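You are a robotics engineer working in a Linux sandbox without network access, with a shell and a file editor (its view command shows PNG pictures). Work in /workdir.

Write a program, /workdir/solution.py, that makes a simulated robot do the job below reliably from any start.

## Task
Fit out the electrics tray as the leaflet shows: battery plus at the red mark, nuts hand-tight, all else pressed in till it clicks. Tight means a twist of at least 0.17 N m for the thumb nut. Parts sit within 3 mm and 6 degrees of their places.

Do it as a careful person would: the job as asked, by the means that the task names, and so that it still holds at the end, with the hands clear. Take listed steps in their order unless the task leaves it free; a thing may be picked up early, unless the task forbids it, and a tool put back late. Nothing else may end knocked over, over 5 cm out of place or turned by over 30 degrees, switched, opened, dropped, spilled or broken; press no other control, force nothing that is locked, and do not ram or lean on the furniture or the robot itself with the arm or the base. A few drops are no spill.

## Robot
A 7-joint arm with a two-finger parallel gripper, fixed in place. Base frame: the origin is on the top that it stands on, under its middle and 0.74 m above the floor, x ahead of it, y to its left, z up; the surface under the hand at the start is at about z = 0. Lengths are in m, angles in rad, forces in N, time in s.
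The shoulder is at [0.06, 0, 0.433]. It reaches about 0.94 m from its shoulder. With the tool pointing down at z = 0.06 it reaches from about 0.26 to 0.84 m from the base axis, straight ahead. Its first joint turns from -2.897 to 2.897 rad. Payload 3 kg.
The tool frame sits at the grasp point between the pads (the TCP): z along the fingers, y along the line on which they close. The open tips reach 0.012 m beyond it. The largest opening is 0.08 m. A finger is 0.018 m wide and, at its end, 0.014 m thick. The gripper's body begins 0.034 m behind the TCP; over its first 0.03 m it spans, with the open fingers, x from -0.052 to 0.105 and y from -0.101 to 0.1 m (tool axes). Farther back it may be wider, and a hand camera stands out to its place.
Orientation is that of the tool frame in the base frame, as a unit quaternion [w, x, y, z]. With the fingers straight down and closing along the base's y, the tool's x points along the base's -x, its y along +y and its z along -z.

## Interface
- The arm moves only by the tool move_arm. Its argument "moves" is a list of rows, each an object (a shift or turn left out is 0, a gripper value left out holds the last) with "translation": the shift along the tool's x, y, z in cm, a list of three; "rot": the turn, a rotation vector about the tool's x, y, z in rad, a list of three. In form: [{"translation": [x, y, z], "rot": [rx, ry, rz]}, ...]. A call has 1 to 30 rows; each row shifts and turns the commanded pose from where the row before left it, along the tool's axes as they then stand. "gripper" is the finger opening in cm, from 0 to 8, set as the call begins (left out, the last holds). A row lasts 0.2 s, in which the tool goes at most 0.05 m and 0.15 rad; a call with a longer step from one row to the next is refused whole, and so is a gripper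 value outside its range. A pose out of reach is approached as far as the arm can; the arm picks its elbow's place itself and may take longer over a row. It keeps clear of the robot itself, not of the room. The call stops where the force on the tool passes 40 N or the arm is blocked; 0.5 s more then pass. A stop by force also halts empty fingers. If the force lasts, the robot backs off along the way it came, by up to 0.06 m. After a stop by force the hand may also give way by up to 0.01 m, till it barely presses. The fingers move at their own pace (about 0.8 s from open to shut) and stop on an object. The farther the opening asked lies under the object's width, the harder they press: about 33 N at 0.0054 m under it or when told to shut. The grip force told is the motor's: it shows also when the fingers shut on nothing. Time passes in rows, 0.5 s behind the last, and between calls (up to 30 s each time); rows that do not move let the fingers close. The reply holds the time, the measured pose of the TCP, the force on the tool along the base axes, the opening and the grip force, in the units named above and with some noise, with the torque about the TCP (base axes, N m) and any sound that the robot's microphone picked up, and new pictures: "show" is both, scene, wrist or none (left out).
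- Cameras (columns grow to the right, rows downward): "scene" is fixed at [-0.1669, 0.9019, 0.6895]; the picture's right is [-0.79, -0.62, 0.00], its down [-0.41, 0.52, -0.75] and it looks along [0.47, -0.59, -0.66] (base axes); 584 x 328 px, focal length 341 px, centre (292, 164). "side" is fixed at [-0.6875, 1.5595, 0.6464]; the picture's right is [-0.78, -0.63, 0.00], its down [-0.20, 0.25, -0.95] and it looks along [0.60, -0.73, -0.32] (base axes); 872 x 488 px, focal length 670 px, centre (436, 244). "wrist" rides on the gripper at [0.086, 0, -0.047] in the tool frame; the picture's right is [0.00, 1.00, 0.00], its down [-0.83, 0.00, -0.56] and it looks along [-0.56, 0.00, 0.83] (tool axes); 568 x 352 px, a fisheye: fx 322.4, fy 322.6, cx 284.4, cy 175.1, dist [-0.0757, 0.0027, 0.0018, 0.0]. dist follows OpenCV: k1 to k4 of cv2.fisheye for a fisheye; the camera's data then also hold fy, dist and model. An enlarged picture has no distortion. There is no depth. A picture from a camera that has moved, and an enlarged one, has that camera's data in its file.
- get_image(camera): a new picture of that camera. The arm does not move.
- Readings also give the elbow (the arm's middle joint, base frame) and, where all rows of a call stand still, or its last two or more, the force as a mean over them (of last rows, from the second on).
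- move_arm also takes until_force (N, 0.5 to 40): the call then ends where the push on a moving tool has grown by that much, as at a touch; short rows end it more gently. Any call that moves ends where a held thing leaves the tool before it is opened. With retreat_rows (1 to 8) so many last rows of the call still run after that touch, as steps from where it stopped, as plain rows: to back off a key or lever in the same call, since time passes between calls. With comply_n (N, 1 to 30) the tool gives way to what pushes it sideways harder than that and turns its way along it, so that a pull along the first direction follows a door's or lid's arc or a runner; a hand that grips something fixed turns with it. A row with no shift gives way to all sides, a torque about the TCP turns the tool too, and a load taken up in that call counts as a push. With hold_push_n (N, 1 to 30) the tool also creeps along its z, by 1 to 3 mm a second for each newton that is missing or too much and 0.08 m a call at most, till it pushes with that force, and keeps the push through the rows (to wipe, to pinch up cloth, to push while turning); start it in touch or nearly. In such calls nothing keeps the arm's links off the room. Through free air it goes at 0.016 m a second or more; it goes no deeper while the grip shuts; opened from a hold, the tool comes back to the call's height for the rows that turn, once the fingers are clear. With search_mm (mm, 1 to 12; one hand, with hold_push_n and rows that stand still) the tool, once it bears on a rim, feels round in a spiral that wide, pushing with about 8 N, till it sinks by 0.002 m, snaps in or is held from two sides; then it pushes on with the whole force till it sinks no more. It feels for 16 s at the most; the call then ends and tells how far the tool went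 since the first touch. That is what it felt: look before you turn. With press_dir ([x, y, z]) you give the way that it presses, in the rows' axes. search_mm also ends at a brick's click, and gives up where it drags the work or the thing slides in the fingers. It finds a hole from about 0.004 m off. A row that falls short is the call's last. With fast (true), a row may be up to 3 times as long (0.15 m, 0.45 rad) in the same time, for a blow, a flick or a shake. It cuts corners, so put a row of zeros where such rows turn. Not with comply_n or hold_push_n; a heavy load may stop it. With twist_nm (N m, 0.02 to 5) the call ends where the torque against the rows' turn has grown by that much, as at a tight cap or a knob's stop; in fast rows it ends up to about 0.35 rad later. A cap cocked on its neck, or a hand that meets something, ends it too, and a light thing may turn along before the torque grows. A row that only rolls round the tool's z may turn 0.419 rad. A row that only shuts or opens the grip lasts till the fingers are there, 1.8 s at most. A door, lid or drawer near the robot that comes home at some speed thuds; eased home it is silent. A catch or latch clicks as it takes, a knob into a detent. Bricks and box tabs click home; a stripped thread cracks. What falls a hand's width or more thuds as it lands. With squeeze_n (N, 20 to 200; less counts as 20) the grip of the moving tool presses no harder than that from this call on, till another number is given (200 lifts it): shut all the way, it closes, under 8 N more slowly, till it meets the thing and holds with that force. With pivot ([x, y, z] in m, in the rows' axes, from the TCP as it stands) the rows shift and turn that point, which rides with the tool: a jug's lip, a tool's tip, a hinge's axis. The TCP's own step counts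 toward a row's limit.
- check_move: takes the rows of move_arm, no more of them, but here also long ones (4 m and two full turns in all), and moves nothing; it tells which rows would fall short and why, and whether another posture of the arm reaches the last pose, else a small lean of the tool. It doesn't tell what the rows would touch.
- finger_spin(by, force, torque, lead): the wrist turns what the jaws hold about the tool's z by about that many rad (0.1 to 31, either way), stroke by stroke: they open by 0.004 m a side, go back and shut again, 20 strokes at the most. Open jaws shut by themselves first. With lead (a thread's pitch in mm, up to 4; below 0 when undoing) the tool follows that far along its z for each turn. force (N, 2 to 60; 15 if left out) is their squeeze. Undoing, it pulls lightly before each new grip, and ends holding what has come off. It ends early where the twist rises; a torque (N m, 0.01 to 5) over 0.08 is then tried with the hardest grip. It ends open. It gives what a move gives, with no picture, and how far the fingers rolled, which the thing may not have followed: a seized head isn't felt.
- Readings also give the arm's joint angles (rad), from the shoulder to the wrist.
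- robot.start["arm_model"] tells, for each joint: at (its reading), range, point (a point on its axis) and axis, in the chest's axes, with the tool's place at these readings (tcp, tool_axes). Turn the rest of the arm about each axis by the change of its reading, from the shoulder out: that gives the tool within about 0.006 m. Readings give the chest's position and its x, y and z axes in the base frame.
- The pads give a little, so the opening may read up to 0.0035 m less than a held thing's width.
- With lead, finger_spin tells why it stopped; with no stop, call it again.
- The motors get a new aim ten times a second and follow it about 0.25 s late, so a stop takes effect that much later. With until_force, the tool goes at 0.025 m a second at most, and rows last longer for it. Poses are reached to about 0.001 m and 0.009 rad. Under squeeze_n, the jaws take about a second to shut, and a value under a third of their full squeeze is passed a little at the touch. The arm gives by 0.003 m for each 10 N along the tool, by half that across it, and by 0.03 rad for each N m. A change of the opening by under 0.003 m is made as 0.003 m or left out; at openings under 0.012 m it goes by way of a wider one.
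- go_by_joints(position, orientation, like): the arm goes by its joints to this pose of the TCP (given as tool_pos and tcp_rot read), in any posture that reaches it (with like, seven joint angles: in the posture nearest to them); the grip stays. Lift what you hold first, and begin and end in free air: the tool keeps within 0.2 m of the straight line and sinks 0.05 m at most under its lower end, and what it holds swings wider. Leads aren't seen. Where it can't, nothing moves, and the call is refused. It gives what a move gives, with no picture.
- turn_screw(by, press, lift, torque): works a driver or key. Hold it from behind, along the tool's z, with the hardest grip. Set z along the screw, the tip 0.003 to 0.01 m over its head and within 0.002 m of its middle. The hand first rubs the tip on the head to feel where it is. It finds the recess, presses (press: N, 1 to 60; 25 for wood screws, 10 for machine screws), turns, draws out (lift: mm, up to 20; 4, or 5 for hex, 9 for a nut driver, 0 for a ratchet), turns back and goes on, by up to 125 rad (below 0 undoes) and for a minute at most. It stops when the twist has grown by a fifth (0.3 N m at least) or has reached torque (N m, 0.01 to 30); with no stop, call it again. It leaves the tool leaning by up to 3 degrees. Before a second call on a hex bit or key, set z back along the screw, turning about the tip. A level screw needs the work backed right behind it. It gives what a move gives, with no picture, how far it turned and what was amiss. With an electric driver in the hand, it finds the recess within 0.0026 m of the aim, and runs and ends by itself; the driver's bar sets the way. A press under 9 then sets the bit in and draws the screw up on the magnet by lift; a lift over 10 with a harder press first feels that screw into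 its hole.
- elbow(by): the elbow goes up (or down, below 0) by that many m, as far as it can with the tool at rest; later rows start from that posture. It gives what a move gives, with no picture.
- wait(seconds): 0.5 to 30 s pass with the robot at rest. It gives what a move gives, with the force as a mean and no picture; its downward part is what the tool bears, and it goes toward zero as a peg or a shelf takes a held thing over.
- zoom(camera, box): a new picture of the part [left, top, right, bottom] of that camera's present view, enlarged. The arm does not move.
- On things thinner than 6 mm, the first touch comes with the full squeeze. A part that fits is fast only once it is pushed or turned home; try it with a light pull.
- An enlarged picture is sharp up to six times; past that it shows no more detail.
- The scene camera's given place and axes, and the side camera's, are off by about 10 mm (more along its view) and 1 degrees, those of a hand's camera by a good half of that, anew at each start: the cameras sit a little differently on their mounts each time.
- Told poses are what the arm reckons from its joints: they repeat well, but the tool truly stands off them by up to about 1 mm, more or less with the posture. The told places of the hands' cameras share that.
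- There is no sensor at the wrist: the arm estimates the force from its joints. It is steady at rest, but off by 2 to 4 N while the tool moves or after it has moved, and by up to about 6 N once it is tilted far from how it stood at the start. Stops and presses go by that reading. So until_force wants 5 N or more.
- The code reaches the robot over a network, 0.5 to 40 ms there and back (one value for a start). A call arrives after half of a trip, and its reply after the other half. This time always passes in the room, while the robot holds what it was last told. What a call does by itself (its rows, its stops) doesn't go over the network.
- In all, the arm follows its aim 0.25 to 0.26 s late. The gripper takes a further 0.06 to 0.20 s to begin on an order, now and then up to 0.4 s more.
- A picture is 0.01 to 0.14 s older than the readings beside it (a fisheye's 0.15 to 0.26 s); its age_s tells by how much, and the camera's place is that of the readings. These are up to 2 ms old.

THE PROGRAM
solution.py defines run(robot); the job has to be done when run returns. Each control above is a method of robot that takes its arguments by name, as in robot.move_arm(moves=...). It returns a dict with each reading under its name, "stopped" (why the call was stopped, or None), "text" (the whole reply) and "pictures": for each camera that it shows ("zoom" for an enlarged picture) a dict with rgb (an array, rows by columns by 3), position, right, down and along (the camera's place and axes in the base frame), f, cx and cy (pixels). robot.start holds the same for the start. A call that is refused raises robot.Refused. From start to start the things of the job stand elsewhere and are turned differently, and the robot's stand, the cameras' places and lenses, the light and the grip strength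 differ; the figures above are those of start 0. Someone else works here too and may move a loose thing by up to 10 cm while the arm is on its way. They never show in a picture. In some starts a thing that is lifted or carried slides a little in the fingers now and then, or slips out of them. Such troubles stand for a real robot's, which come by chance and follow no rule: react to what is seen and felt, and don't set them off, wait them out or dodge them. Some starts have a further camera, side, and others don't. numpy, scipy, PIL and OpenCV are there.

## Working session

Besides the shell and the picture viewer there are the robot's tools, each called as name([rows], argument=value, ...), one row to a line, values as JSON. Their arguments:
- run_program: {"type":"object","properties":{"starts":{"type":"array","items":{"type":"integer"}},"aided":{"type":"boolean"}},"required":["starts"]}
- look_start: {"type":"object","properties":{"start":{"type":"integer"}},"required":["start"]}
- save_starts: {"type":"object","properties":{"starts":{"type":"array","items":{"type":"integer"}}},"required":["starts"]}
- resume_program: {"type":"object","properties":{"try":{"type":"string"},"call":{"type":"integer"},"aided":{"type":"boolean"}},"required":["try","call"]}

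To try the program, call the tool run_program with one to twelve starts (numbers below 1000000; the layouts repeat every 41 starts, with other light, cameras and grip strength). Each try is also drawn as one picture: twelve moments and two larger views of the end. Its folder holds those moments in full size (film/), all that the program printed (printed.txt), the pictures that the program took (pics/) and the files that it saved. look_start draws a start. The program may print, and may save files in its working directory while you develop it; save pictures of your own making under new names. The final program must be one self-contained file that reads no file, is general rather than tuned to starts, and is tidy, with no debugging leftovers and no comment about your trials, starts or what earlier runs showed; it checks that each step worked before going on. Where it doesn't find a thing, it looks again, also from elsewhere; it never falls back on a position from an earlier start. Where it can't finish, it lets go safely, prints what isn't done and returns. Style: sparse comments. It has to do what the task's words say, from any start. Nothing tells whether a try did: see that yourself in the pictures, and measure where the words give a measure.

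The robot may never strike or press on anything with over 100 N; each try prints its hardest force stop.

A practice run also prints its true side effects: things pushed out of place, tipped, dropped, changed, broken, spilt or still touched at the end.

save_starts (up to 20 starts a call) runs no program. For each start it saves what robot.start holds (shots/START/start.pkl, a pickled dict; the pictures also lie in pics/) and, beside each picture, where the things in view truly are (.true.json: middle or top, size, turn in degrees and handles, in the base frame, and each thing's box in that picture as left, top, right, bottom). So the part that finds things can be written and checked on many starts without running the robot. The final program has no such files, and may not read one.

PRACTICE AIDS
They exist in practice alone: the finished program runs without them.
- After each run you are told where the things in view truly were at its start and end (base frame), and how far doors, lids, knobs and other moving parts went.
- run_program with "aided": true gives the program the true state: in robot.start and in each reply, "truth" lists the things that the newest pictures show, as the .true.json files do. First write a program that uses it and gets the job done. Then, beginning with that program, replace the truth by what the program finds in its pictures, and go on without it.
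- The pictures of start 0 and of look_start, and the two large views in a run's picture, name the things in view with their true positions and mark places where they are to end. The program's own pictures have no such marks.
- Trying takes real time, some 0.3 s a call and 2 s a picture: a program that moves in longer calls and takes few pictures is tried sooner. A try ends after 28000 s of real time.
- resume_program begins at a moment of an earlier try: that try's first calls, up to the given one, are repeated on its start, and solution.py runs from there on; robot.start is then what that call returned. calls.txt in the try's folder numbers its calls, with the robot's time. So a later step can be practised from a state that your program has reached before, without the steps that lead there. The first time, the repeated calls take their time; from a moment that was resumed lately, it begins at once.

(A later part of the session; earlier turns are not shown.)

```bash
cd /workdir; cat src/10_geometry.py src/20_arm.py
```

```text
"""Fits out the electrics tray.

Lengths are in mm. Places are in the board's frame: its origin is on the table
under the middle of the tray, X runs to the right and Y towards the leaflet.
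A part's origin is the middle of its foot, with z up as it is fitted.
"""
import functools
import itertools

import cv2
import numpy as np
from scipy.sparse import csr_matrix
from scipy.sparse.csgraph import dijkstra
from scipy.spatial.transform import Rotation

PI = np.pi
EYE = np.eye(3)
UP = EYE[2]
DOWN = np.diag([-1.0, 1.0, -1.0])
CORNERS = np.array(list(itertools.product((-1.0, 1.0), repeat=3)))


class Trouble(Exception):
    pass


# ---------------------------------------------------------------- geometry

def rot(axis, angle):
    angle = np.asarray(angle, float)
    R = np.zeros(angle.shape + (3, 3))
    i, j = (axis + 1) % 3, (axis + 2) % 3
    R[..., axis, axis] = 1
    R[..., i, i] = R[..., j, j] = np.cos(angle)
    R[..., j, i] = np.sin(angle)
    R[..., i, j] = -np.sin(angle)
    return R


def spin(vector):
    return Rotation.from_rotvec(vector).as_matrix()


def spin_of(R):
    return Rotation.from_matrix(R).as_rotvec()


def pose(p=(0, 0, 0), R=EYE):
    p, R = np.asarray(p, float), np.asarray(R, float)
    T = np.zeros(np.broadcast_shapes(p.shape[:-1], R.shape[:-2]) + (4, 4))
    T[..., :3, :3], T[..., :3, 3], T[..., 3, 3] = R, p, 1
    return T


def inv(T):
    R = np.swapaxes(T[..., :3, :3], -1, -2)
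    return pose(-(R @ T[..., :3, 3:])[..., 0], R)


def carry(T, points):
    return np.asarray(points, float) @ np.swapaxes(T[..., :3, :3], -1, -2) + T[..., None, :3, 3]


def shifted(T, by):
    return pose(T[..., :3, 3] + by, T[..., :3, :3])


def moved(T, x, centre=np.zeros(3)):
    """T shifted by x[:3] and turned by x[3:] about one of its own points."""
    R = spin(x[3:6]) @ T[:3, :3]
    return pose(T[:3, 3] + x[:3] + (T[:3, :3] - R) @ centre, R)


def norm(v):
    return np.sqrt((np.asarray(v) ** 2).sum(-1))


def unit(v):
    return v / np.maximum(norm(v), 1e-9)[..., None]


def angle_between(a, b):
    return np.arccos(np.clip((a * b).sum(-1), -1, 1))


def around(n):
    return np.arange(n) * 2 * PI / n


class Boxes:
    """Oriented boxes: poses T and half sizes h."""

    def __init__(self, T=(), h=()):
        self.T = np.reshape(T, (-1, 4, 4))
        self.h = np.reshape(h, (-1, 3))

    @staticmethod
    def span(x, y, z):
        lo, hi = np.transpose([x, y, z])
        return Boxes(pose((lo + hi) / 2), abs(hi - lo) / 2)

    @staticmethod
    def block(w, d, z, x=0, y=0):
        return Boxes.span((x - w / 2, x + w / 2), (y - d / 2, y + d / 2), z)

    @staticmethod
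    def drum(d, z, x=0, y=0):
        T = pose((x, y, np.mean(z)), rot(2, around(8)[:4]))
        return Boxes(T, [(d / 2, d / 4.83, (z[1] - z[0]) / 2)] * 4)

    def __add__(self, other):
        return Boxes(np.r_[self.T, other.T], np.r_[self.h, other.h])

    def at(self, T):
        return Boxes(T @ self.T, self.h)

    def corners(self):
        return carry(self.T, CORNERS * self.h[:, None]).reshape(-1, 3)

    def local(self, points):
        R, c = self.T[:, :3, :3], self.T[:, :3, 3]
        flat = np.reshape(points, (-1, 3)) @ R.transpose(1, 0, 2).reshape(3, -1)
        return flat.reshape(np.shape(points)[:-1] + c.shape) - np.einsum('nij,ni->nj', R, c)

    def distance(self, points):
        return norm(np.maximum(abs(self.local(points)) - self.h, 0))

    def near(self, point, reach):
        keep = self.distance(point) < reach
        return Boxes(self.T[keep], self.h[keep])

    def hide(self, points, eye, shrink=0.25):
        """Whether the sight line from each point to the eye passes through a box."""
        a = self.local(points)
        d = self.local(eye) - a
        d = np.where(abs(d) < 1e-9, 1e-9, d)
        h = np.maximum(self.h - shrink, 0.05)
        lo, hi = (-h - a) / d, (h - a) / d
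        enter, leave = np.minimum(lo, hi).max(-1), np.maximum(lo, hi).min(-1)
        return ((enter < leave) & (leave > 0) & (enter < 1)).any(-1)


def extents(T, h):
    """The lowest and the highest coordinates of boxes."""
    half = (abs(T[..., :3, :3]) @ h[..., None])[..., 0]
    return T[..., :3, 3] - half, T[..., :3, 3] + half


def separation(Ta, ha, Tb, hb):
    """The widest gap between pairs of boxes over their separating axes."""
    At = Ta[:, :3, :3].transpose(0, 2, 1)
    R, t = At @ Tb[:, :3, :3], At @ (Tb[:, :3, 3:] - Ta[:, :3, 3:])
    R, t, ha, hb = (np.ascontiguousarray(np.moveaxis(v, 0, -1), np.float32) for v in (R, t[..., 0], ha, hb))
    A, a, b = abs(R), [1, 2, 0], [2, 0, 1]
    faces = np.maximum(abs(t) - ha - (A * hb).sum(1), abs((R * t[:, None]).sum(0)) - hb - (A * ha[:, None]).sum(0))
    length = np.sqrt(np.maximum(1 - R ** 2, 1e-9))
    edges = (abs(t[b, None] * R[a] - t[a, None] * R[b])
             - ha[a, None] * A[b] - ha[b, None] * A[a] - hb[a] * A[:, b] - hb[b] * A[:, a])
    return np.maximum(faces.max(0), np.where(length > 0.03, edges / length, -np.inf).max((0, 1)))


def clearance(movers, poses, obstacles, cap=12.0):
    """Gap of each moving box to the obstacles at each pose, up to cap."""
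    poses = np.reshape(poses, (-1, 4, 4))
    gaps = np.full((len(poses), len(movers.h)), float(cap))
    low, high = extents(obstacles.T, obstacles.h)
    low, high = low - cap, high + cap
    for first in range(0, len(poses), 400):
        T = poses[first:first + 400, None] @ movers.T
        lo, hi = extents(T, movers.h)
        m, n = np.nonzero(((lo.min(0)[:, None] < high) & (hi.max(0)[:, None] > low)).all(-1))
        k, i = np.nonzero(((lo[:, m] < high[n]) & (hi[:, m] > low[n])).all(-1))
        if len(k):
            gap = separation(T[k, m[i]], movers.h[m[i]], obstacles.T[n[i]], obstacles.h[n[i]])
            np.minimum.at(gaps.ravel(), (first + k) * len(movers.h) + m[i], gap.astype(float))
    return gaps


# ---------------------------------------------------------------- the arm

TIP = 12.0
GIVE = np.array([0.15, 0.15, 0.3])
HAND = (Boxes.span((-21, 21), (-102, 102), (-70, -35))
        + Boxes.span((-31, 31), (-102, 102), (-118, -70))
        + Boxes.span((-46, 46), (-46, 46), (-165, -112))
        + Boxes.span((-54.5, -20), (-22, 22), (-87, -48.7))
        + Boxes(pose((92.5, 0, -69), rot(1, -0.598)), (13.5, 16, 12.8))
        + Boxes(pose((55, 0, -90), rot(1, -0.45)), (36, 14, 11)))


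@functools.lru_cache(4096)
def fingers(shut, opening):
    """The room that the fingers take up between two openings; the tips come first."""
    a, b = shut / 2, opening / 2
    boxes = Boxes()
    for x, inner, outer, z in ((9, 0, 14, (-9, TIP)), (10, 2, 21, (-20, -9)), (10.5, 4, 27, (-36, -20))):
        for side in (-1, 1):
            boxes += Boxes.span((-x, x), (side * (a + inner), side * (b + outer)), z)
    return boxes


def tool(yaw, tilt=0.0):
    """Fingers down; a positive tilt lifts the camera."""
    return rot(2, yaw) @ rot(1, tilt) @ DOWN


def rows_of(move, step):
    """The rows that make a move in a straight line."""
    twist = spin_of(move[:3, :3])
    n = int(max(1, np.ceil(norm(move[:3, 3]) / step), np.ceil(norm(twist) / 0.145)))
    return [{'translation': (spin(-twist * i / n) @ move[:3, 3] / n / 10).tolist(), 'rot': (twist / n).tolist()}
            for i in range(n)]


class Joints:
    UPPER = np.array([82.5, 0, 316])
    FORE = np.array([-82.5, 0, 384])
    WRIST = np.array([-88.0, 0, 207])

    def __init__(self, start):
        self.lo, self.hi = np.transpose(start['arm_model']['range'])
        self.shoulder = np.array(start['chest position']) * 1000 + (60, 0, 0)

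    def chain(self, q):
        q = np.moveaxis(np.asarray(q, float), -1, 0)
        R3 = rot(2, q[0]) @ rot(1, q[1]) @ rot(2, q[2])
        R4 = R3 @ rot(1, q[3])
        R6 = R4 @ rot(2, q[4]) @ rot(1, q[5])
        elbow = self.shoulder + R3 @ self.UPPER
        wrist = elbow + R4 @ self.FORE
        return elbow, wrist, R4, R6, pose(wrist + R6 @ self.WRIST, R6 @ rot(2, q[6]))

    def forward(self, q):
        return self.chain(q)[-1]

    def balls(self, q):
        """Spheres round the forearm and the wrist."""
        elbow, wrist, R4, R6, _ = self.chain(q)
        centres = [elbow] + [wrist - R4[..., 2] * d for d in (300, 220, 150, 80)]
        centres += [wrist + R6 @ v for v in ((0, -45, 0), (0, 45, 0), (-88, 0, 0), (-88, 0, -35))]
        return np.stack(centres, -2), np.array([85, 70, 68, 78, 88, 60, 60, 55, 50])

    def postures(self, T):
        """All joint settings that reach T, sampled along the last joint."""
        q7 = np.linspace(self.lo[6], self.hi[6], 360)
        R6 = T[:3, :3] @ rot(2, -q7)
        v = T[:3, 3] - R6 @ self.WRIST - self.shoulder
        a, b = norm(self.UPPER), norm(self.FORE)
        with np.errstate(invalid='ignore'):
            q4 = np.arccos(((v * v).sum(1) - a * a - b * b) / (2 * a * b))
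            q4 += np.arccos(self.UPPER @ self.FORE / a / b)
            w = rot(1, -q4) @ self.UPPER + self.FORE
            v6 = np.einsum('nji,nj->ni', R6, v)
            q5 = np.arcsin(-v6[:, 1] / w[:, 0])
        q5 = np.stack([q5, np.sign(q5) * PI - q5])
        q6 = (np.arctan2(w[:, 0] * np.cos(q5), w[:, 2]) - np.arctan2(v6[:, 0], v6[:, 2]) + 2) % (2 * PI) - 2
        R3 = R6 @ rot(1, -q6) @ rot(2, -q5) @ rot(1, -q4)
        k = np.array([1, -1])[:, None, None]
        q = np.stack(np.broadcast_arrays(
            np.arctan2(k * R3[..., 1, 2], k * R3[..., 0, 2]), k * np.arccos(np.clip(R3[..., 2, 2], -1, 1)),
            np.arctan2(k * R3[..., 2, 1], -k * R3[..., 2, 0]), q4, q5, q6, q7), -1).reshape(-1, 7)
        return q[self.slack(q) > 0.04]

    def slack(self, q):
        return np.minimum(q - self.lo, self.hi - q).min(-1)

    def strain(self, q):
        tight = np.maximum(0.25 - np.minimum(q - self.lo, self.hi - q), 0)
        return (0.3 * q[..., 2] ** 2 + (np.sin(q[..., 1]) * np.sin(q[..., 2])) ** 2 + 0.06 * q[..., 4] ** 2
                + 20 * (tight ** 2).sum(-1) + 4 * np.maximum(0.8 - q[..., 3], 0))

    def follow(self, q, T):
        """The posture that the arm slides into from q on a short straight way to T."""
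        q = np.array(q, float)
        for _ in range(25):
            F = self.forward(q + np.r_[np.zeros((1, 7)), 1e-4 * np.eye(7)])
            F = np.r_[F, T[None]]
            d = np.c_[(F[1:, :3, 3] - F[0, :3, 3]) / 300, spin_of(F[1:, :3, :3] @ F[0, :3, :3].T)]
            J, error = d[:7].T / 1e-4, d[7]
            if norm(error) < 3e-4:
                return q
            step = J.T @ np.linalg.solve(J @ J.T + 1e-4 * np.eye(6), error)
            q += step * min(1, 0.2 / abs(step).max())
        return None


class Arm:
    """The robot's controls, with poses in the board's frame."""

    def __init__(self, robot):
        self.robot = robot
        self.joints = Joints(robot.start)
        self.base = np.eye(4)
        self.sounds = []
        self.read(robot.start)
        self.aim = self.told

    @property
    def clicked(self):
        return any('snap' in sound or 'click' in sound for sound in self.sounds)

    def read(self, reply):
        w, x, y, z = reply['tcp_rot']
        self.told = pose(np.array(reply['tool_pos']) * 1000, Rotation.from_quat([x, y, z, w]).as_matrix())
        self.q = np.array(reply['joint angles'])
        self.width = reply['grip_width'] * 1000
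        self.force = np.array(reply['ft_force'])
        self.torque = reply['wrist_torque'][2]
        self.text = reply['text']
        self.stopped = bool(reply['stopped']) or 'commanded pose' in self.text
        if self.stopped:
            self.aim = self.told
        self.sounds += [line[6:] for line in self.text.split('\n') if line.startswith('heard:')]

    @property
    def T(self):
        return self.base @ self.told

    @property
    def goal(self):
        return self.base @ self.aim

    def line(self, T, step=40.0, **options):
        """Moves straight to T and tells whether it got there without a stop."""
        rows = rows_of(inv(self.goal) @ T, step)
        for first in range(0, len(rows), 30):
            self.read(self.robot.move_arm(moves=rows[first:first + 30], **options))
            if self.stopped or 'fell short' in self.text:
                self.aim = self.told
                return False
        self.aim = inv(self.base) @ T
        if 'hold_push_n' in options or norm(self.aim[:3, 3] - self.told[:3, 3]) > 14:
            self.aim = self.told
            return False
        R = self.told[:3, :3]
        held_to = shifted(self.told, -R @ (self.force @ R * GIVE))
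        if norm(held_to[:3, 3] - self.aim[:3, 3]) > 3:  # near its own body the robot cuts a move short unasked
            self.aim = held_to
        return True

    def nudge(self, by, step=40.0, **options):
        return self.line(shifted(self.goal, by), step, **options)

    def feel(self, T, force=6.0, step=1.5):
        """Moves to T till something is in the way; returns how far it is left short."""
        for _ in range(4):
            before = self.T[:3, 3]
            if self.line(T, step, until_force=force):
                return 0.0
            short = norm(T[:3, 3] - self.T[:3, 3])
            if short < 2.5 or norm(self.T[:3, 3] - before) < 1.2 or not self.stopped:
                break
        return short

    def approach(self, T, way, gap):
        """Comes to gap short of T in stages that take out the arm's own error; returns the pose to aim for."""
        bias = np.zeros(6)
        for far in gap + np.array([6, 3.5, 1.5, 0]):
            if self.feel(moved(shifted(T, way * far), bias), 7, 4) > 1.5:
                return None
            miss = T[:3, 3] - self.T[:3, 3]
            miss = np.r_[miss - way * (miss @ way), spin_of(T[:3, :3] @ self.T[:3, :3].T)]
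            if norm(miss[:3]) < 0.35 and norm(miss[3:]) < 0.006:
                break
            bias += 0.8 * miss
        return moved(T, bias)

    def rub(self, path):
        """Follows a way given by poses while pressing down."""
        rows = sum([rows_of(move, 6.5) for move in inv(path[:-1]) @ path[1:]], [{}] * 3)
        for first in range(0, len(rows), 30):
            self.read(self.robot.move_arm(moves=rows[first:first + 30], hold_push_n=7, press_dir=(-self.T[2, :3]).tolist()))
            if self.stopped or 'fell short' in self.text:
                break
        self.aim = self.told

    def grip(self, opening):
        self.read(self.robot.move_arm(moves=[{}], gripper=float(np.clip(opening, 0, 80)) / 10))

    def twirl(self, angle):
        """Screws down what is between the fingers; returns how far they rolled and whether it turned hard."""
        reply = self.robot.finger_spin(by=angle, force=60, torque=0.25, lead=1)
        self.read(reply)
        self.aim = self.told
        return reply['fingers rolled'], 'the twist at the wrist rose' in self.text or 'too hard' in self.text

    def twist(self):
        """The torque that the shut fingers meet as they roll on a little further."""
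        opening, torques = self.width, []
        self.line(self.goal @ pose(R=rot(2, -0.4)))
        self.grip(0)
        for _ in range(10):
            self.line(self.goal @ pose(R=rot(2, 0.04)))
            torques.append(self.torque)
        self.grip(opening)
        return np.median(torques[1:])

    def rest(self, seconds=0.5):
        self.read(self.robot.wait(seconds=seconds))

    def swing(self, q, T=None):
        """Goes by the joints; tells whether the robot took that way."""
        target = self.joints.forward(q) if T is None else inv(self.base) @ T
        x, y, z, w = Rotation.from_matrix(target[:3, :3]).as_quat().tolist()
        try:
            self.read(self.robot.go_by_joints(position=(target[:3, 3] / 1000).tolist(), orientation=[w, x, y, z],
                                              like=np.asarray(q).tolist()))
        except self.robot.Refused:
            return False
        self.aim = target
        if self.stopped or norm(target[:3, 3] - self.told[:3, 3]) > 6:
            self.aim = self.told
            raise Trouble('the arm was stopped on its way')
        return True
```

```bash
cd /workdir; cat src/30_seeing.py src/47_search.py
```

```text
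# ---------------------------------------------------------------- seeing

class Shape:
    """Sample points on the edges and faces of boxes and turned solids.

    Toned samples have the thing's own colour, the others its accent. A face counts as an edge of area / girth.
    Marks, such as lettering, tell poses apart but are too fine to fit a pose to."""
    CREASE, SMOOTH, FLAT, MARK, FACE = range(5)

    def __init__(self, step, girth=0):
        self.step, self.girth = step, girth
        self.solids = Boxes()
        self.p, self.t, self.n1, self.n2, self.out = (np.zeros((0, 3)) for _ in range(5))
        self.kind, self.toned, self.weight, self.fillet = (np.zeros(0) for _ in range(4))

    def add(self, p, **columns):
        self.p = np.r_[self.p, p]
        for name, value in columns.items():
            old = getattr(self, name)
            setattr(self, name, np.r_[old, np.broadcast_to(value, (len(p),) + old.shape[1:])])

    def edge(self, a, b, n1, n2, out, kind, toned, weight=1.0, fillet=0.0):
        length = norm(b - a)
        n = max(1, int(round(length / self.step)))
        self.add(a + np.outer((np.arange(n) + 0.5) / n, b - a), t=unit(b - a), n1=n1, n2=n2, out=out,
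                 kind=kind, toned=toned, weight=weight * length / n, fillet=fillet)

    def face(self, points, normals, area, toned):
        if self.girth:
            self.add(points, t=UP, n1=normals, n2=normals, out=normals, kind=self.FACE, toned=toned,
                     weight=area / self.girth / len(points), fillet=0)

    def spaced(self, length):
        n = max(1, int(length / self.step / 1.3))
        return ((np.arange(n) + 0.5) / n - 0.5) * length

    def box(self, w, d, z, x=0, y=0, toned=True, weight=1.0, fillet=0.0, faces=True):
        box = Boxes.block(w, d, z, x, y)
        c, h = box.T[0, :3, 3], box.h[0] - fillet
        for k, s1, s2 in itertools.product(range(3), (-1, 1), (-1, 1)):
            n1, n2 = s1 * EYE[(k + 1) % 3], s2 * EYE[(k + 2) % 3]
            if h[k] > 0.8:
                middle, half = c + (n1 + n2) * h, EYE[k] * h
                self.edge(middle - half, middle + half, n1, n2, unit(n1 + n2), self.CREASE, toned, weight, fillet)
        for k, side in itertools.product(range(3), (-1, 1)):
            a, b = 2 * box.h[0, [(k + 1) % 3, (k + 2) % 3]]
            if faces and min(a, b) > 3:
                points = np.roll(grid([side * box.h[0, k]], self.spaced(a), self.spaced(b)), k, 1)
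                self.face(c + points, side * EYE[k], a * b * weight, toned)
        self.solids += Boxes(box.T, box.h - 1.1 * fillet)
        return self

    def patch(self, w, h, centre, across=EYE[0], normal=UP, toned=True):
        u, v, c = np.array(across, float), np.cross(normal, across), np.array(centre, float)
        for out, far, side in ((u, w, v * h), (-u, w, v * h), (v, h, u * w), (-v, h, u * w)):
            self.edge(c + (out * far - side) / 2, c + (out * far + side) / 2, normal, normal, out, self.FLAT, toned)
        return self

    def strokes(self, a, b, along, normal, count, weight):
        self.add(np.linspace(a, b, count), t=along, n1=normal, n2=normal, out=np.cross(along, normal),
                 kind=self.MARK, toned=False, weight=2 * weight / count, fillet=0)
        return self

    def circle(self, r, z, x, y, n1, n2, kind, toned, weight=1.0):
        a = around(max(12, int(2 * PI * r / self.step)))
        radial = np.c_[np.cos(a), np.sin(a), 0 * a]
        n1, n2 = (radial * n[0] + UP * n[1] for n in (n1, n2))
        self.add(radial * r + (x, y, z), t=np.cross(UP, radial), n1=n1, n2=n2,
                 out=radial if kind == self.FLAT else unit(n1 + n2), kind=kind, toned=toned,
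                 weight=weight * 2 * PI * r / len(a), fillet=0)

    def ring(self, d, z, x=0, y=0, facing=1, toned=False, weight=1.0):
        self.circle(d / 2, z, x, y, (0, facing), (0, facing), self.FLAT, toned, weight)
        return self

    def turned(self, profile, x=0, y=0, toned=True):
        """A solid of revolution; the profile lists (diameter, z) from the foot up."""
        rz = np.array(profile, float) / (2, 1)
        normals = [(0, -1)] + [unit(np.array([v[1], -v[0]])) for v in np.diff(rz, axis=0)] + [(0, 1)]
        for i, (r, z) in enumerate(rz):
            self.circle(r, z, x, y, normals[i], normals[i + 1], self.CREASE, toned)
        for (r, z0), (r1, z1) in zip(rz, rz[1:]):
            if r == r1:
                self.solids += Boxes.drum(1.84 * r, (z0, z1), x, y)
                for a in around(32):
                    n, n1, n2 = rot(2, a + np.array([0, -PI / 32, PI / 32]))[:, :, 0]
                    self.edge(n * r + (x, y, z0), n * r + (x, y, z1), n1, n2, n, self.SMOOTH, toned)
                radial = rot(2, around(10))[:, :, 0]
                for z in self.spaced(z1 - z0) + (z0 + z1) / 2:
                    self.face(radial * r + (x, y, z), radial, 2 * PI * r * (z1 - z0) / len(self.spaced(z1 - z0)), toned)
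        for (r, z), facing in ((rz[0], -UP), (rz[-1], UP)):
            self.face(rot(2, around(6))[:, :, 0] * 0.7 * r + (x, y, z), facing, PI * r * r, toned)
        return self

    def seen_from(self, eye):
        """Which samples show from the eye (or from each of several), and which lie on the outline."""
        sight = eye[..., None, :] - self.p
        a, b = (sight * self.n1).sum(-1) > 0, (sight * self.n2).sum(-1) > 0
        shown = np.where(self.kind == self.SMOOTH, a != b, a | b)
        index = np.nonzero(shown)
        eyes = np.broadcast_to(eye[..., None, :], sight.shape)[index]
        shown[index] = ~self.solids.hide(self.p[index[-1]], eyes)
        return shown, (a != b) | (self.kind == self.FLAT)


def sample(image, uv):
    uv = uv.astype(np.float32)
    flat = uv.reshape(len(uv), -1, 2)
    return cv2.remap(image, flat, None, cv2.INTER_LINEAR, borderMode=cv2.BORDER_REPLICATE).reshape(
        uv.shape[:-1] + image.shape[2:])


class View:
    """Enlarged wrist pictures from one place, joined into one pinhole picture."""

    def __init__(self, pictures, told, opening):
        first = pictures[0]
        self.told, self.opening = told, opening
        axes = Rotation.from_matrix(np.transpose([first['right'], first['down'], first['along']])).as_matrix()
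        self.mount = pose(np.array(first['position']) * 1000, axes)
        self.f = min(p['f'] for p in pictures)
        frames = np.array([(np.array([[0, 0], p['rgb'].shape[1::-1]]) - (p['cx'], p['cy'])) / p['f']
                           for p in pictures]) * self.f
        corner = frames[:, 0].min(0)
        size = tuple(int(v) for v in np.round(frames[:, 1].max(0) - corner))
        self.c = -corner - 0.5
        total, weight = np.zeros(size[::-1] + (3,), np.float32), np.zeros(size[::-1], np.float32)
        for p, frame in zip(pictures, frames):
            k = self.f / p['f']
            M = np.c_[np.eye(2) * k, frame[0] - corner + 0.5 * k - 0.5]
            ramps = [np.minimum(np.arange(n) + 1, n - np.arange(n)) for n in p['rgb'].shape[:2]]
            w = cv2.warpAffine(np.outer(*ramps).astype(np.float32), M, size)
            total += cv2.warpAffine(p['rgb'], M, size, borderMode=cv2.BORDER_REPLICATE) * w[..., None]
            weight += w
        self.valid = (weight > 0).astype(np.uint8)
        self.rgb = (total / np.maximum(weight, 1e-6)[..., None] + 0.5).astype(np.uint8)
        self.T, self.middle = self.mount, None
        self.blockers = Boxes()
        self.gains = np.ones(3, np.float32)

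    @property
    def eye(self):
        return self.T[:3, 3]

    def pixel(self, points):
        """Pixels of points that are given in the camera's frame."""
        return points[..., :2] / np.maximum(points[..., 2:], 1) * self.f + self.c

    def project(self, points):
        return self.pixel(carry(inv(self.T), points))

    def holds(self, uv):
        size = np.array(self.valid.shape[::-1])
        i = np.clip(uv, 0, size - 1).astype(int)
        return ((uv > 2) & (uv < size - 3)).all(-1) & (self.valid[i[..., 1], i[..., 0]] > 0)

    def on_level(self, uv, z):
        rays = np.c_[(np.reshape(uv, (-1, 2)) - self.c) / self.f, np.ones(np.size(uv) // 2)] @ self.T[:3, :3].T
        return self.eye + rays * ((z - self.eye[2]) / rays[:, 2])[:, None]

    def plan(self, xs, ys, z):
        """The picture laid flat on the level z, and where it is valid."""
        X, Y = np.meshgrid(xs, ys)
        uv = self.project(np.stack([X, Y, np.broadcast_to(z, X.shape)], -1))
        return sample(self.rgb, uv), self.holds(uv)


HUES = {'red': [(1, 0.55, -0.24)],
        'orange': [(1.6, -0.15, -0.55), (-1, -0.55, 0.3)],
        'yellow': [(-1.5, -1, -0.3), (1, 0, 0.15), (-3, 0, 0.55)],
        'brass': [(-0.6, -1.3, -0.5), (-2, 0, 0.75), (2, 0, 0)],
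        'green': [(-0.8, -0.5, -0.25), (-1, 0, -0.08)],
        'blue': [(-0.6, 0.7, -0.22)]}


def tone(rgb, colour):
    """Above zero where a white-balanced picture has the colour."""
    if colour == 'bright':
        return np.log(rgb.max(-1) + 14)
    level = np.log(rgb + (16 if colour in HUES else 4))
    u, v = level[..., 0] - level[..., 1], level[..., 2] - level[..., 1]
    if colour in HUES:
        return np.clip(np.min([a * u + b * v + c for a, b, c in HUES[colour]], 0), -0.35, 0.6)
    grey = np.maximum(1.6 * (0.14 - np.hypot(u, v)), -0.45)
    return grey if colour == 'grey' else np.maximum(grey, 0.6 * np.minimum(3.5 - level[..., 0], 0.5))


def belief(tones):
    return np.clip(0.5 + tones * 5, 0, 1)


class Patch:
    """The piece of a view round one thing, at a fixed number of mm to a pixel."""
    BINS, FINE = 8, 2048

    def __init__(self, view, centre, radius, colour, grain=0.3, blockers=Boxes(), accent='grey'):
        self.view = view
        self.blockers = view.blockers + blockers
        middle = carry(inv(view.T), [centre])[0]
        scale = middle[2] / view.f / grain
        scale = scale if scale < 0.9 else 1.0
        half = radius * view.f * norm(middle) / middle[2] ** 2
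        size = view.rgb.shape[1::-1]
        lo = np.clip(view.pixel(middle) - half, 0, np.subtract(size, 40)).astype(int)
        hi = np.maximum(np.clip(view.pixel(middle) + half, 0, size).astype(int), lo + 40)
        rgb = view.rgb[lo[1]:hi[1], lo[0]:hi[0]] * view.gains
        rgb = cv2.GaussianBlur(cv2.resize(rgb, None, fx=scale, fy=scale, interpolation=cv2.INTER_AREA), (0, 0), 0.7)
        self.f, self.c = view.f * scale, (view.c + 0.5 - lo) * scale - 0.5
        self.grain = middle[2] / self.f
        tones = tone(rgb, colour)
        self.image = np.dstack([(v * self.FINE).astype(np.int16) for v in (np.log(rgb + 14), tones)])
        self.beliefs = np.dstack([(belief(v) * 255).astype(np.uint8) for v in (tone(rgb, accent), tones)])
        self.maps = {}

    def pixel(self, points):
        return points[..., :2] / np.maximum(points[..., 2:], 1) * self.f + self.c

    def outline(self, shape, M, index, rim):
        """Camera-frame points, outward picture normals and weights of samples; M takes the shape to the camera."""
        R = np.swapaxes(M[..., :3, :3], -1, -2)
        p, t, out = shape.p[index] @ R + M[..., None, :3, 3], shape.t[index] @ R, shape.out[index] @ R
        across = np.cross(t, unit(p))
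        n = unit(across) * np.where((across * out).sum(-1) < 0, -1, 1)[..., None]
        lit = 0.35 + 0.65 * np.maximum(out @ self.view.T[2, :3], 0)
        weight = np.where(shape.kind[index] == shape.FACE, abs((out * unit(p)).sum(-1)) * lit,
                          norm(across) * np.where(rim & (shape.toned[index] > 0), 1, 0.5))
        p = p + np.where(rim[..., None], n, out) * shape.fillet[index][:, None]
        return p, unit(n[..., :2]), weight * shape.weight[index]

    def showing(self, shape, M, faces):
        shown, rim = shape.seen_from(inv(M)[:3, 3])
        index = np.nonzero(shown & ((shape.kind == shape.FACE) == faces))[0]
        p, n, weight = self.outline(shape, M, index, rim[index])
        uv = self.pixel(p)
        keep = ((uv > 1) & (uv < np.array(self.image.shape[1::-1]) - 2)).all(-1) & self.view.holds(self.view.pixel(p))
        if len(self.blockers.h) and len(p):
            keep &= ~self.blockers.hide(carry(self.view.T, p), self.view.eye, 0.4)
        return index[keep], p[keep], n[keep], weight[keep], rim[index][keep]

    def marks(self, shape, M, reach):
        """For each edge sample that shows, the nearest good edge along its normal."""
        index, p, n, weight, rim = self.showing(shape, M, False)
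        if len(index) < 2:
            return None
        span = max(1, int(round(reach / self.grain)))
        s = np.arange(-span - 2, span + 3)
        line = self.pixel(p)[:, None] + n[:, None] * s[:, None]
        along = n[:, None, ::-1] * (1, -1)
        profile = np.mean([sample(self.image, line + along * k) for k in (-1.5, 0, 1.5)], 0) / self.FINE
        slope = (profile[:, 2:] - profile[:, :-2]) / 2
        plain, toned = norm(slope[..., :3]), -slope[..., 3]
        signed = (rim & (shape.toned[index] > 0))[:, None]
        strength = np.where(signed, np.maximum(0.4 * plain + toned, 0), plain)
        left, mid, right = strength[:, :-2], strength[:, 1:-1], strength[:, 2:]
        quality = mid ** 2 / (mid ** 2 + 0.03 ** 2) * ((mid >= left) & (mid >= right))
        best = (quality * np.sqrt(mid / mid.max(1, keepdims=True).clip(1e-6))
                * np.exp(-0.7 * (s[2:-2] / span) ** 2)).argmax(1)
        a, b, c, quality = (v[np.arange(len(p)), best] for v in (left, mid, right, quality))
        offset = s[2:-2][best] + np.clip(0.5 * (c - a) / np.maximum(2 * b - a - c, 1e-6), -0.5, 0.5)
        return dict(p=carry(inv(M), p), n=n, at=(self.pixel(p) * n).sum(1) + offset, mm=p[:, 2] / self.f,
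                    offset=offset, quality=quality, weight=weight, firm=shape.kind[index] != shape.MARK)

    def edges(self, r):
        """Maps of edges by direction, spread over r pixels: plain ones, and ones where the tone falls."""
        gx, gy = (cv2.Sobel(self.image, cv2.CV_32F, *d, scale=0.125 / self.FINE) for d in ((1, 0), (0, 1)))
        disc = cv2.getStructuringElement(cv2.MORPH_ELLIPSE, (2 * r + 1, 2 * r + 1))

        def layer(e, energy, faint):
            m = (e / (energy + 1e-6)) ** 4 * e / (e + faint ** 2)
            m = cv2.GaussianBlur(cv2.dilate(cv2.GaussianBlur(m, (0, 0), 0.8), disc), (0, 0), 0.6 * r)
            return (m * 250 + 0.5).astype(np.uint8)

        ways = rot(2, around(2 * self.BINS))[:, :2, 0].astype(np.float32)
        xx, xy, yy = ((a[..., :3] * b[..., :3]).sum(2) for a, b in ((gx, gx), (gx, gy), (gy, gy)))
        plain = [layer(c * c * xx + 2 * c * s * xy + s * s * yy, xx + yy, 0.04) for c, s in ways[:self.BINS]]
        gx, gy = gx[..., 3].copy(), gy[..., 3].copy()
        return plain, [layer(np.maximum(-c * gx - s * gy, 0) ** 2, gx ** 2 + gy ** 2, 0.06) for c, s in ways]

    def evidence(self, slack):
        """Maps, in hundredths, for plain edges, for the outline and for colours; slack is the leeway in mm."""
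        if slack not in self.maps:
            r = max(1, int(round(slack / self.grain * 0.6)))
            plain, toned = self.edges(r)
            dull, busy = (np.mean(maps, 0, np.float32) for maps in (plain, toned))
            layers = itertools.chain(
                (0.4 * (m - 0.5 * dull) - 15 for m in plain * 2),
                (0.2 * (m - 0.5 * dull) + 0.32 * (t - 0.5 * busy) - 20 for m, t in zip(plain * 2, toned)),
                (m * (80 / 255) - 35 for m in cv2.GaussianBlur(self.beliefs, (0, 0), 0.6 * r).transpose(2, 0, 1)))
            uv = np.indices(dull.shape, np.float32)[::-1].transpose(1, 2, 0)
            valid = self.view.holds((uv - self.c) * self.view.f / self.f + self.view.c)
            valid[[0, -1]] = valid[:, [0, -1]] = False
            self.maps = {slack: np.array([np.rint(m * valid).astype(np.int8) for m in layers])}
        return self.maps[slack]

    def sweep(self, shape, poses, shifts, slack):
        """The evidence for every pose at every shift."""
        if len(poses) > 120:
            return np.concatenate([self.sweep(shape, half, shifts, slack) for half in np.array_split(poses, 2)])
        maps = self.evidence(slack)
        _, rows, columns = maps.shape
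        M = inv(self.view.T) @ poses
        shown, rim = shape.seen_from(inv(M)[:, :3, 3])
        p, n, weight = self.outline(shape, M, slice(None), rim)
        toned = shape.toned > 0
        layer = np.round(np.arctan2(n[..., 1], n[..., 0]) * self.BINS / PI).astype(int) % (2 * self.BINS)
        layer = np.where(shape.kind == shape.FACE, 4 * self.BINS + toned, layer + 2 * self.BINS * (rim & toned))
        owner = np.nonzero(shown)[0]
        x, y, z = np.ascontiguousarray(p[shown].T, np.float32)
        layer, weight = (layer[shown] * rows * columns).astype(np.int32), weight[shown] / 100
        scores = np.zeros((len(poses), len(shifts)), np.float32)
        for j, (dx, dy, dz) in enumerate((shifts @ self.view.T[:3, :3]).astype(np.float32)):
            k = np.float32(self.f) / np.maximum(z + dz, 1)
            u = np.clip((x + dx) * k + np.float32(self.c[0] + 0.5), 0, columns - 1).astype(np.int32)
            v = np.clip((y + dy) * k + np.float32(self.c[1] + 0.5), 0, rows - 1).astype(np.int32)
            scores[:, j] = np.bincount(owner, maps.take(layer + v * columns + u) * weight, len(poses))
        return scores


def align(shape, patches, place, spread, reaches, x=None):
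    """Adjusts the numbers x, each expected within its spread, till the shape's edges meet the pictures'.

    place(x) gives the shape's pose in each patch's camera frame."""
    spread = np.array(spread, float)
    x = np.zeros(len(spread)) if x is None else np.array(x, float)
    for reach in reaches:
        found = [(i, patch, patch.marks(shape, M, reach)) for i, (patch, M) in enumerate(zip(patches, place(x)))]
        found = [item for item in found if item[2]]
        if not found:
            break

        def misses(x):
            M = place(x)
            return np.concatenate([((patch.pixel(carry(M[i], m['p'])) * m['n']).sum(1) - m['at']) * m['mm']
                                   for i, patch, m in found])

        trust = np.concatenate([m['quality'] * m['weight'] * m['firm'] for _, _, m in found]) / 8
        r = misses(x)
        J = np.transpose([(misses(x + d) - r) * 1e3 for d in np.diag(spread * 1e-3)])
        step = np.zeros(len(x))
        for sigma in np.maximum(reach * np.array([1, 0.5, 0.35, 0.25]), 0.12):
            w = trust / sigma ** 2 / (1 + ((r + J @ step) / sigma) ** 2) ** 1.5
            step = np.linalg.solve(J.T * w @ J + np.eye(len(x)), -(J.T * w @ r) - x / spread)
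        x = x + step * spread
    return x


def fit(shape, patches, T, spread, reaches, centre=np.zeros(3)):
    cameras = inv(np.array([patch.view.T for patch in patches]))
    return moved(T, align(shape, patches, lambda x: cameras @ moved(T, x, centre), spread, reaches), centre)


def support(shape, patches, T):
    """How much of the shape the pictures confirm at this pose, and how much of it should show."""
    good = due = 0.0
    for patch in patches:
        M = inv(patch.view.T) @ T
        m = patch.marks(shape, M, 0.9)
        if m:
            good += (m['weight'] * m['quality'] / (1 + (m['offset'] * m['mm'] / 0.6) ** 4)).sum()
            due += m['weight'].sum()
        index, p, _, weight, _ = patch.showing(shape, M, True)
        if len(index):
            beliefs = sample(patch.beliefs, patch.pixel(p)[:, None])[:, 0] / 255
            good += weight @ np.where(shape.toned[index], beliefs[:, 1], beliefs[:, 0])
            due += weight.sum()
    return good, due


def snugness(shape, patch, T, tolerance):
    """How much of the shape's edges lies within the tolerance of the picture's, and how much should show."""
    m = patch.marks(shape, inv(patch.view.T) @ T, 2 * tolerance)
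    if not m:
        return 0.0, 0.0
    return (m['weight'] * m['quality'] / (1 + (m['offset'] * m['mm'] / tolerance) ** 2)).sum(), m['weight'].sum()


def grid(*axes):
    return np.array(list(itertools.product(*axes)), float)


def steps(reach, step):
    return np.arange(-round(reach / step), round(reach / step) + 1) * step


# ---------------------------------------------------------------- finding parts in pictures

TABLE = (-530, 530, -260, 232)
PRINTED = sum([Boxes.block(w + 3, d + 3, (24, 26), x, y) for x, y, w, d in LABELS], Boxes())


class Find:
    """A pose of a part, and how well the pictures bear it out."""

    def __init__(self, kind, T, patches, resting):
        self.kind, self.T, self.resting = kind, T, resting
        good, due = support(kind.shape, patches, T)
        self.share = good / max(due, 0.25 * kind.radius * len(patches), 3 * kind.radius)
        self.hidden = due < 4 * kind.radius
        sunk = -min(clearance(kind.boxes, T, NESTS)[0, 0], clearance(kind.boxes, T, GROUND).min())
        afloat = clearance(kind.boxes, T, GROUND + patches[0].blockers).min()
        self.score = ((good - 0.45 * due + 0.03 * due * resting * (1 + 0.7 * T[2, 2])) / kind.radius
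                      - max(sunk - 1.5, 0) - np.clip(0.3 * (afloat - 1.5), 0, 1.2))


def ground_level(points, things=Boxes()):
    """The height of the floor, or of a broad and level thing on it, under each point."""
    broad = (things.T[:, 2, 2] > 0.99) & (things.h.min(1) > 11) & (things.h[:, 0] > 50) & (things.T[:, 2, 3] < 80)
    floors = GROUND + Boxes(things.T[broad], things.h[broad])
    inside = (abs(floors.local(points)) <= floors.h)[..., :2].all(-1)
    return (inside * (floors.T[:, 2, 3] + floors.h[:, 2])).max(-1)


def level_with(kind, T):
    """T turned onto the nearest face that the part can rest on, and the angle that this takes."""
    ups = kind.rests[:, 2]
    if kind.round:
        ups = np.array([UP, -UP, unit(T[2, :3] * (1, 1, 0))])
    else:
        ups = np.r_[ups, -ups]
    up = T[:3, :3] @ ups[(ups @ T[2, :3]).argmax()]
    angle = angle_between(up, UP)
    return moved(T, np.r_[0, 0, 0, unit(np.cross(up, UP)) * angle], kind.centre), angle


def refine(kind, patches, T, resting, reach=None, rise=0.5):
    reach = reach or 1.2 * kind.slack
    turn = reach / kind.radius
    spread = [reach, reach, rise, 1e-5, 1e-5, turn] if resting else [reach] * 3 + [2 * turn] * 3
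    for reaches in ((reach, 0.7 * reach), (max(0.45 * reach, 1), 0.9, 0.7)):
        T = fit(kind.shape, patches, T, spread, reaches, kind.centre)
    return Find(kind, T, patches, resting)


def settle(kind, patches, T, reach=None):
    """The best pose near T: free, or at rest on a face."""
    free = refine(kind, patches, T, False, reach)
    flat, angle = level_with(kind, free.T)
    if angle > 0.2:
        return free
    low, level = kind.lowest(flat), ground_level(kind.middle(flat), patches[0].blockers)
    flat = shifted(flat, UP * (level - low) * (abs(level - low) < 2.5))
    return max(free, refine(kind, patches, flat, True, 1.5), key=lambda find: find.score)


def patches_round(kind, views, centre, radius, blockers):
    probes = centre + grid((-1, 1), (-1, 1), [0]) * min(radius, 15)
    blockers = blockers.near(centre, radius + 90)
    views = [view for view in views if view.holds(view.project(probes)).sum() > 2]
    return [Patch(view, centre, radius + 6, kind.colour, 0.3 + kind.radius / 250, blockers, kind.accent) for view in views]


def colour_votes(kind, views, points, ignored):
    """How much of the part's colour the views show round each point."""
    total, count = np.zeros(points.shape[:-1]), np.zeros(points.shape[:-1])
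    for view in views:
        k = min(1, norm(view.middle - view.eye) / view.f)
        uv = view.project(points)
        if not view.holds(uv).any():
            continue
        small = cv2.resize(view.rgb, None, fx=k, fy=k, interpolation=cv2.INTER_AREA) * view.gains
        valid = cv2.resize(view.valid, small.shape[1::-1], interpolation=cv2.INTER_NEAREST)
        for corners in carry(inv(view.T), (ignored + view.blockers).corners()).reshape(-1, 8, 3):
            if corners[:, 2].min() > 5:
                cv2.fillConvexPoly(valid, cv2.convexHull((view.pixel(corners) * k).astype(np.int32)), 0)
        maps = np.dstack([belief(tone(small, kind.colour.replace('black', 'grey'))) * valid, valid]).astype(np.float32)
        maps = cv2.GaussianBlur(maps, (0, 0), 0.45 * np.sort(kind.boxes.h[0])[1])
        votes = np.array([sample(maps, layer) for layer in (uv + 0.5) * k - 0.5]) * view.holds(uv)[..., None]
        total += votes[..., 0]
        count += votes[..., 1]
    return total / (count + 0.25)


def best_few(kind, patches, rotations, middles, count):
    """The best-supported combinations of a rotation and a place for the part's middle."""
    centre = middles.mean(0)
    poses = kind.placed(rotations[0], centre + rotations[1][:, None] * UP)
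    scores = sum(patch.sweep(kind.rough, poses, middles - centre, kind.slack) for patch in patches)
    where, tops = scores.argmax(1), scores.max(1)
    poses = shifted(poses, middles[where] - centre)
    probes = carry(poses, [kind.centre - UP * kind.radius, kind.centre + UP * kind.radius])
    across = poses[:, :3, 0] * (kind.fold > 0)
    chosen = []
    while len(chosen) < count and tops.max() > 0:
        i = tops.argmax()
        chosen.append(poses[i])
        aligned = across @ across[i] if kind.fold == 1 else abs(across @ across[i])
        tops[(norm(probes - probes[i]).max(1) < 0.55 * kind.radius) & (aligned >= 0.85 * aligned[i])] = 0
    return chosen


def best_of(kind, finds, known):
    finds = [find for find in finds if find and clearance(kind.boxes, find.T, known).min() > -3]
    return max(finds, key=lambda find: find.score, default=None)


def search_among(kind, views, places, middles, known, sure=0.75):
    """The best pose of a part that rests on one of the places or leans with its middle at one of the middles."""
    centre = places.mean(0) + UP * kind.heights.mean()
    patches = patches_round(kind, views, centre, norm(places - places.mean(0)).max() + kind.radius, FITTINGS + known)
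    if not patches:
        return None
    finds = [refine(kind, patches, T, True) for lift in ((0, 6.5) if kind is BAR else (0,))
             for T in best_few(kind, patches, (kind.resting, kind.heights), places + UP * lift, 4)]
    best = best_of(kind, finds, known)
    best = best and best_of(kind, [best, settle(kind, patches, best.T)], known)
    if not best or best.share < sure:
        rotations = kind.leaning()
        leaning = best_few(kind, patches, (rotations, np.zeros(len(rotations))), middles, 5)
        best = best_of(kind, [best] + [settle(kind, patches, T) for T in leaning], known)
    return best


def floor_of(region, step, things=Boxes()):
    X, Y = np.meshgrid(np.arange(*region[:2], step), np.arange(*region[2:], step))
    return np.dstack([X, Y, ground_level(np.dstack([X, Y, 0 * X]), things)])


def search_near(kind, views, centre, reach, known, sure=0.75):
    offsets = steps(reach, kind.slack)
    places = centre + grid(offsets, offsets, [0])
    places[:, 2] = ground_level(places, known)
    return search_among(kind, views, places, centre + grid(*[steps(1, 1) * 1.5 * kind.slack] * 3), known, sure)


def search_by_colour(kind, views, region, known):
    floor = floor_of(region, kind.slack, known)
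    levels = np.arange(kind.heights.min(), kind.heights.max() + 8, 1.5 * kind.slack)
    ignored = known + (Boxes(GROUND.T[2], GROUND.h[2] + (0, 0, 14)) if kind.colour not in HUES else PRINTED)
    votes = colour_votes(kind, views, floor + UP * levels[:, None, None, None], ignored)
    peaks = votes.max(0)
    count, labels = cv2.connectedComponents((peaks > 0.3).astype(np.uint8))
    best = None
    for mask in sorted((labels == i for i in range(1, count)), key=lambda mask: -np.sort(peaks[mask])[-12:].sum())[:6]:
        mask = mask & (peaks > 0.6 * peaks[mask].max())
        places = floor[cv2.dilate(mask.astype(np.uint8), np.ones((3, 3), np.uint8)) > 0]
        k, n = np.unravel_index(np.argsort(-votes[:, mask].ravel())[:60], (len(levels), mask.sum()))
        best = best_of(kind, [best, search_among(kind, views, places, floor[mask][n] + UP * levels[k, None], known)], known)
        if best and best.share > 0.8:
            break
    return best


def search_by_outline(kind, views, region, known):
    """Tries resting poses all over the region, whatever the colours."""
    floor = floor_of(region, 1.3 * kind.slack, known)
    tops = []
    for strip in np.array_split(floor, floor.shape[0] // 28 + 1):
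        for tile in np.array_split(strip, floor.shape[1] // 28 + 1, 1):
            places = tile.reshape(-1, 3)
            places = places[known.distance(places + UP * kind.heights.min()).min(1) > kind.core.min()]
            centre = tile.mean((0, 1))
            patches = patches_round(kind, views, centre, np.ptp(tile[..., :2], axis=(0, 1)).max() * 0.7 + kind.radius, Boxes())
            if len(places) and patches:
                poses = kind.placed(kind.resting, centre + kind.heights[:, None] * UP)
                scores = sum(patch.sweep(kind.rough, poses, places - centre, kind.slack) for patch in patches)
                i, j = np.unravel_index(scores.argmax(), scores.shape)
                tops.append((scores[i, j] / np.sqrt(len(patches)), kind.middle(poses[i]) + places[j] - centre))
    tops.sort(key=lambda top: -top[0])
    return best_of(kind, [search_near(kind, views, middle, 2 * kind.slack, known) for _, middle in tops[:4]], known)


def search(kind, views, region, known):
    """The best pose of a part of this kind in the region, or None."""
    best = search_by_colour(kind, views, region, known)
    if not best or best.share < 0.62:
        best = best_of(kind, [best, search_by_outline(kind, views, region, known)], known)
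    return best
```

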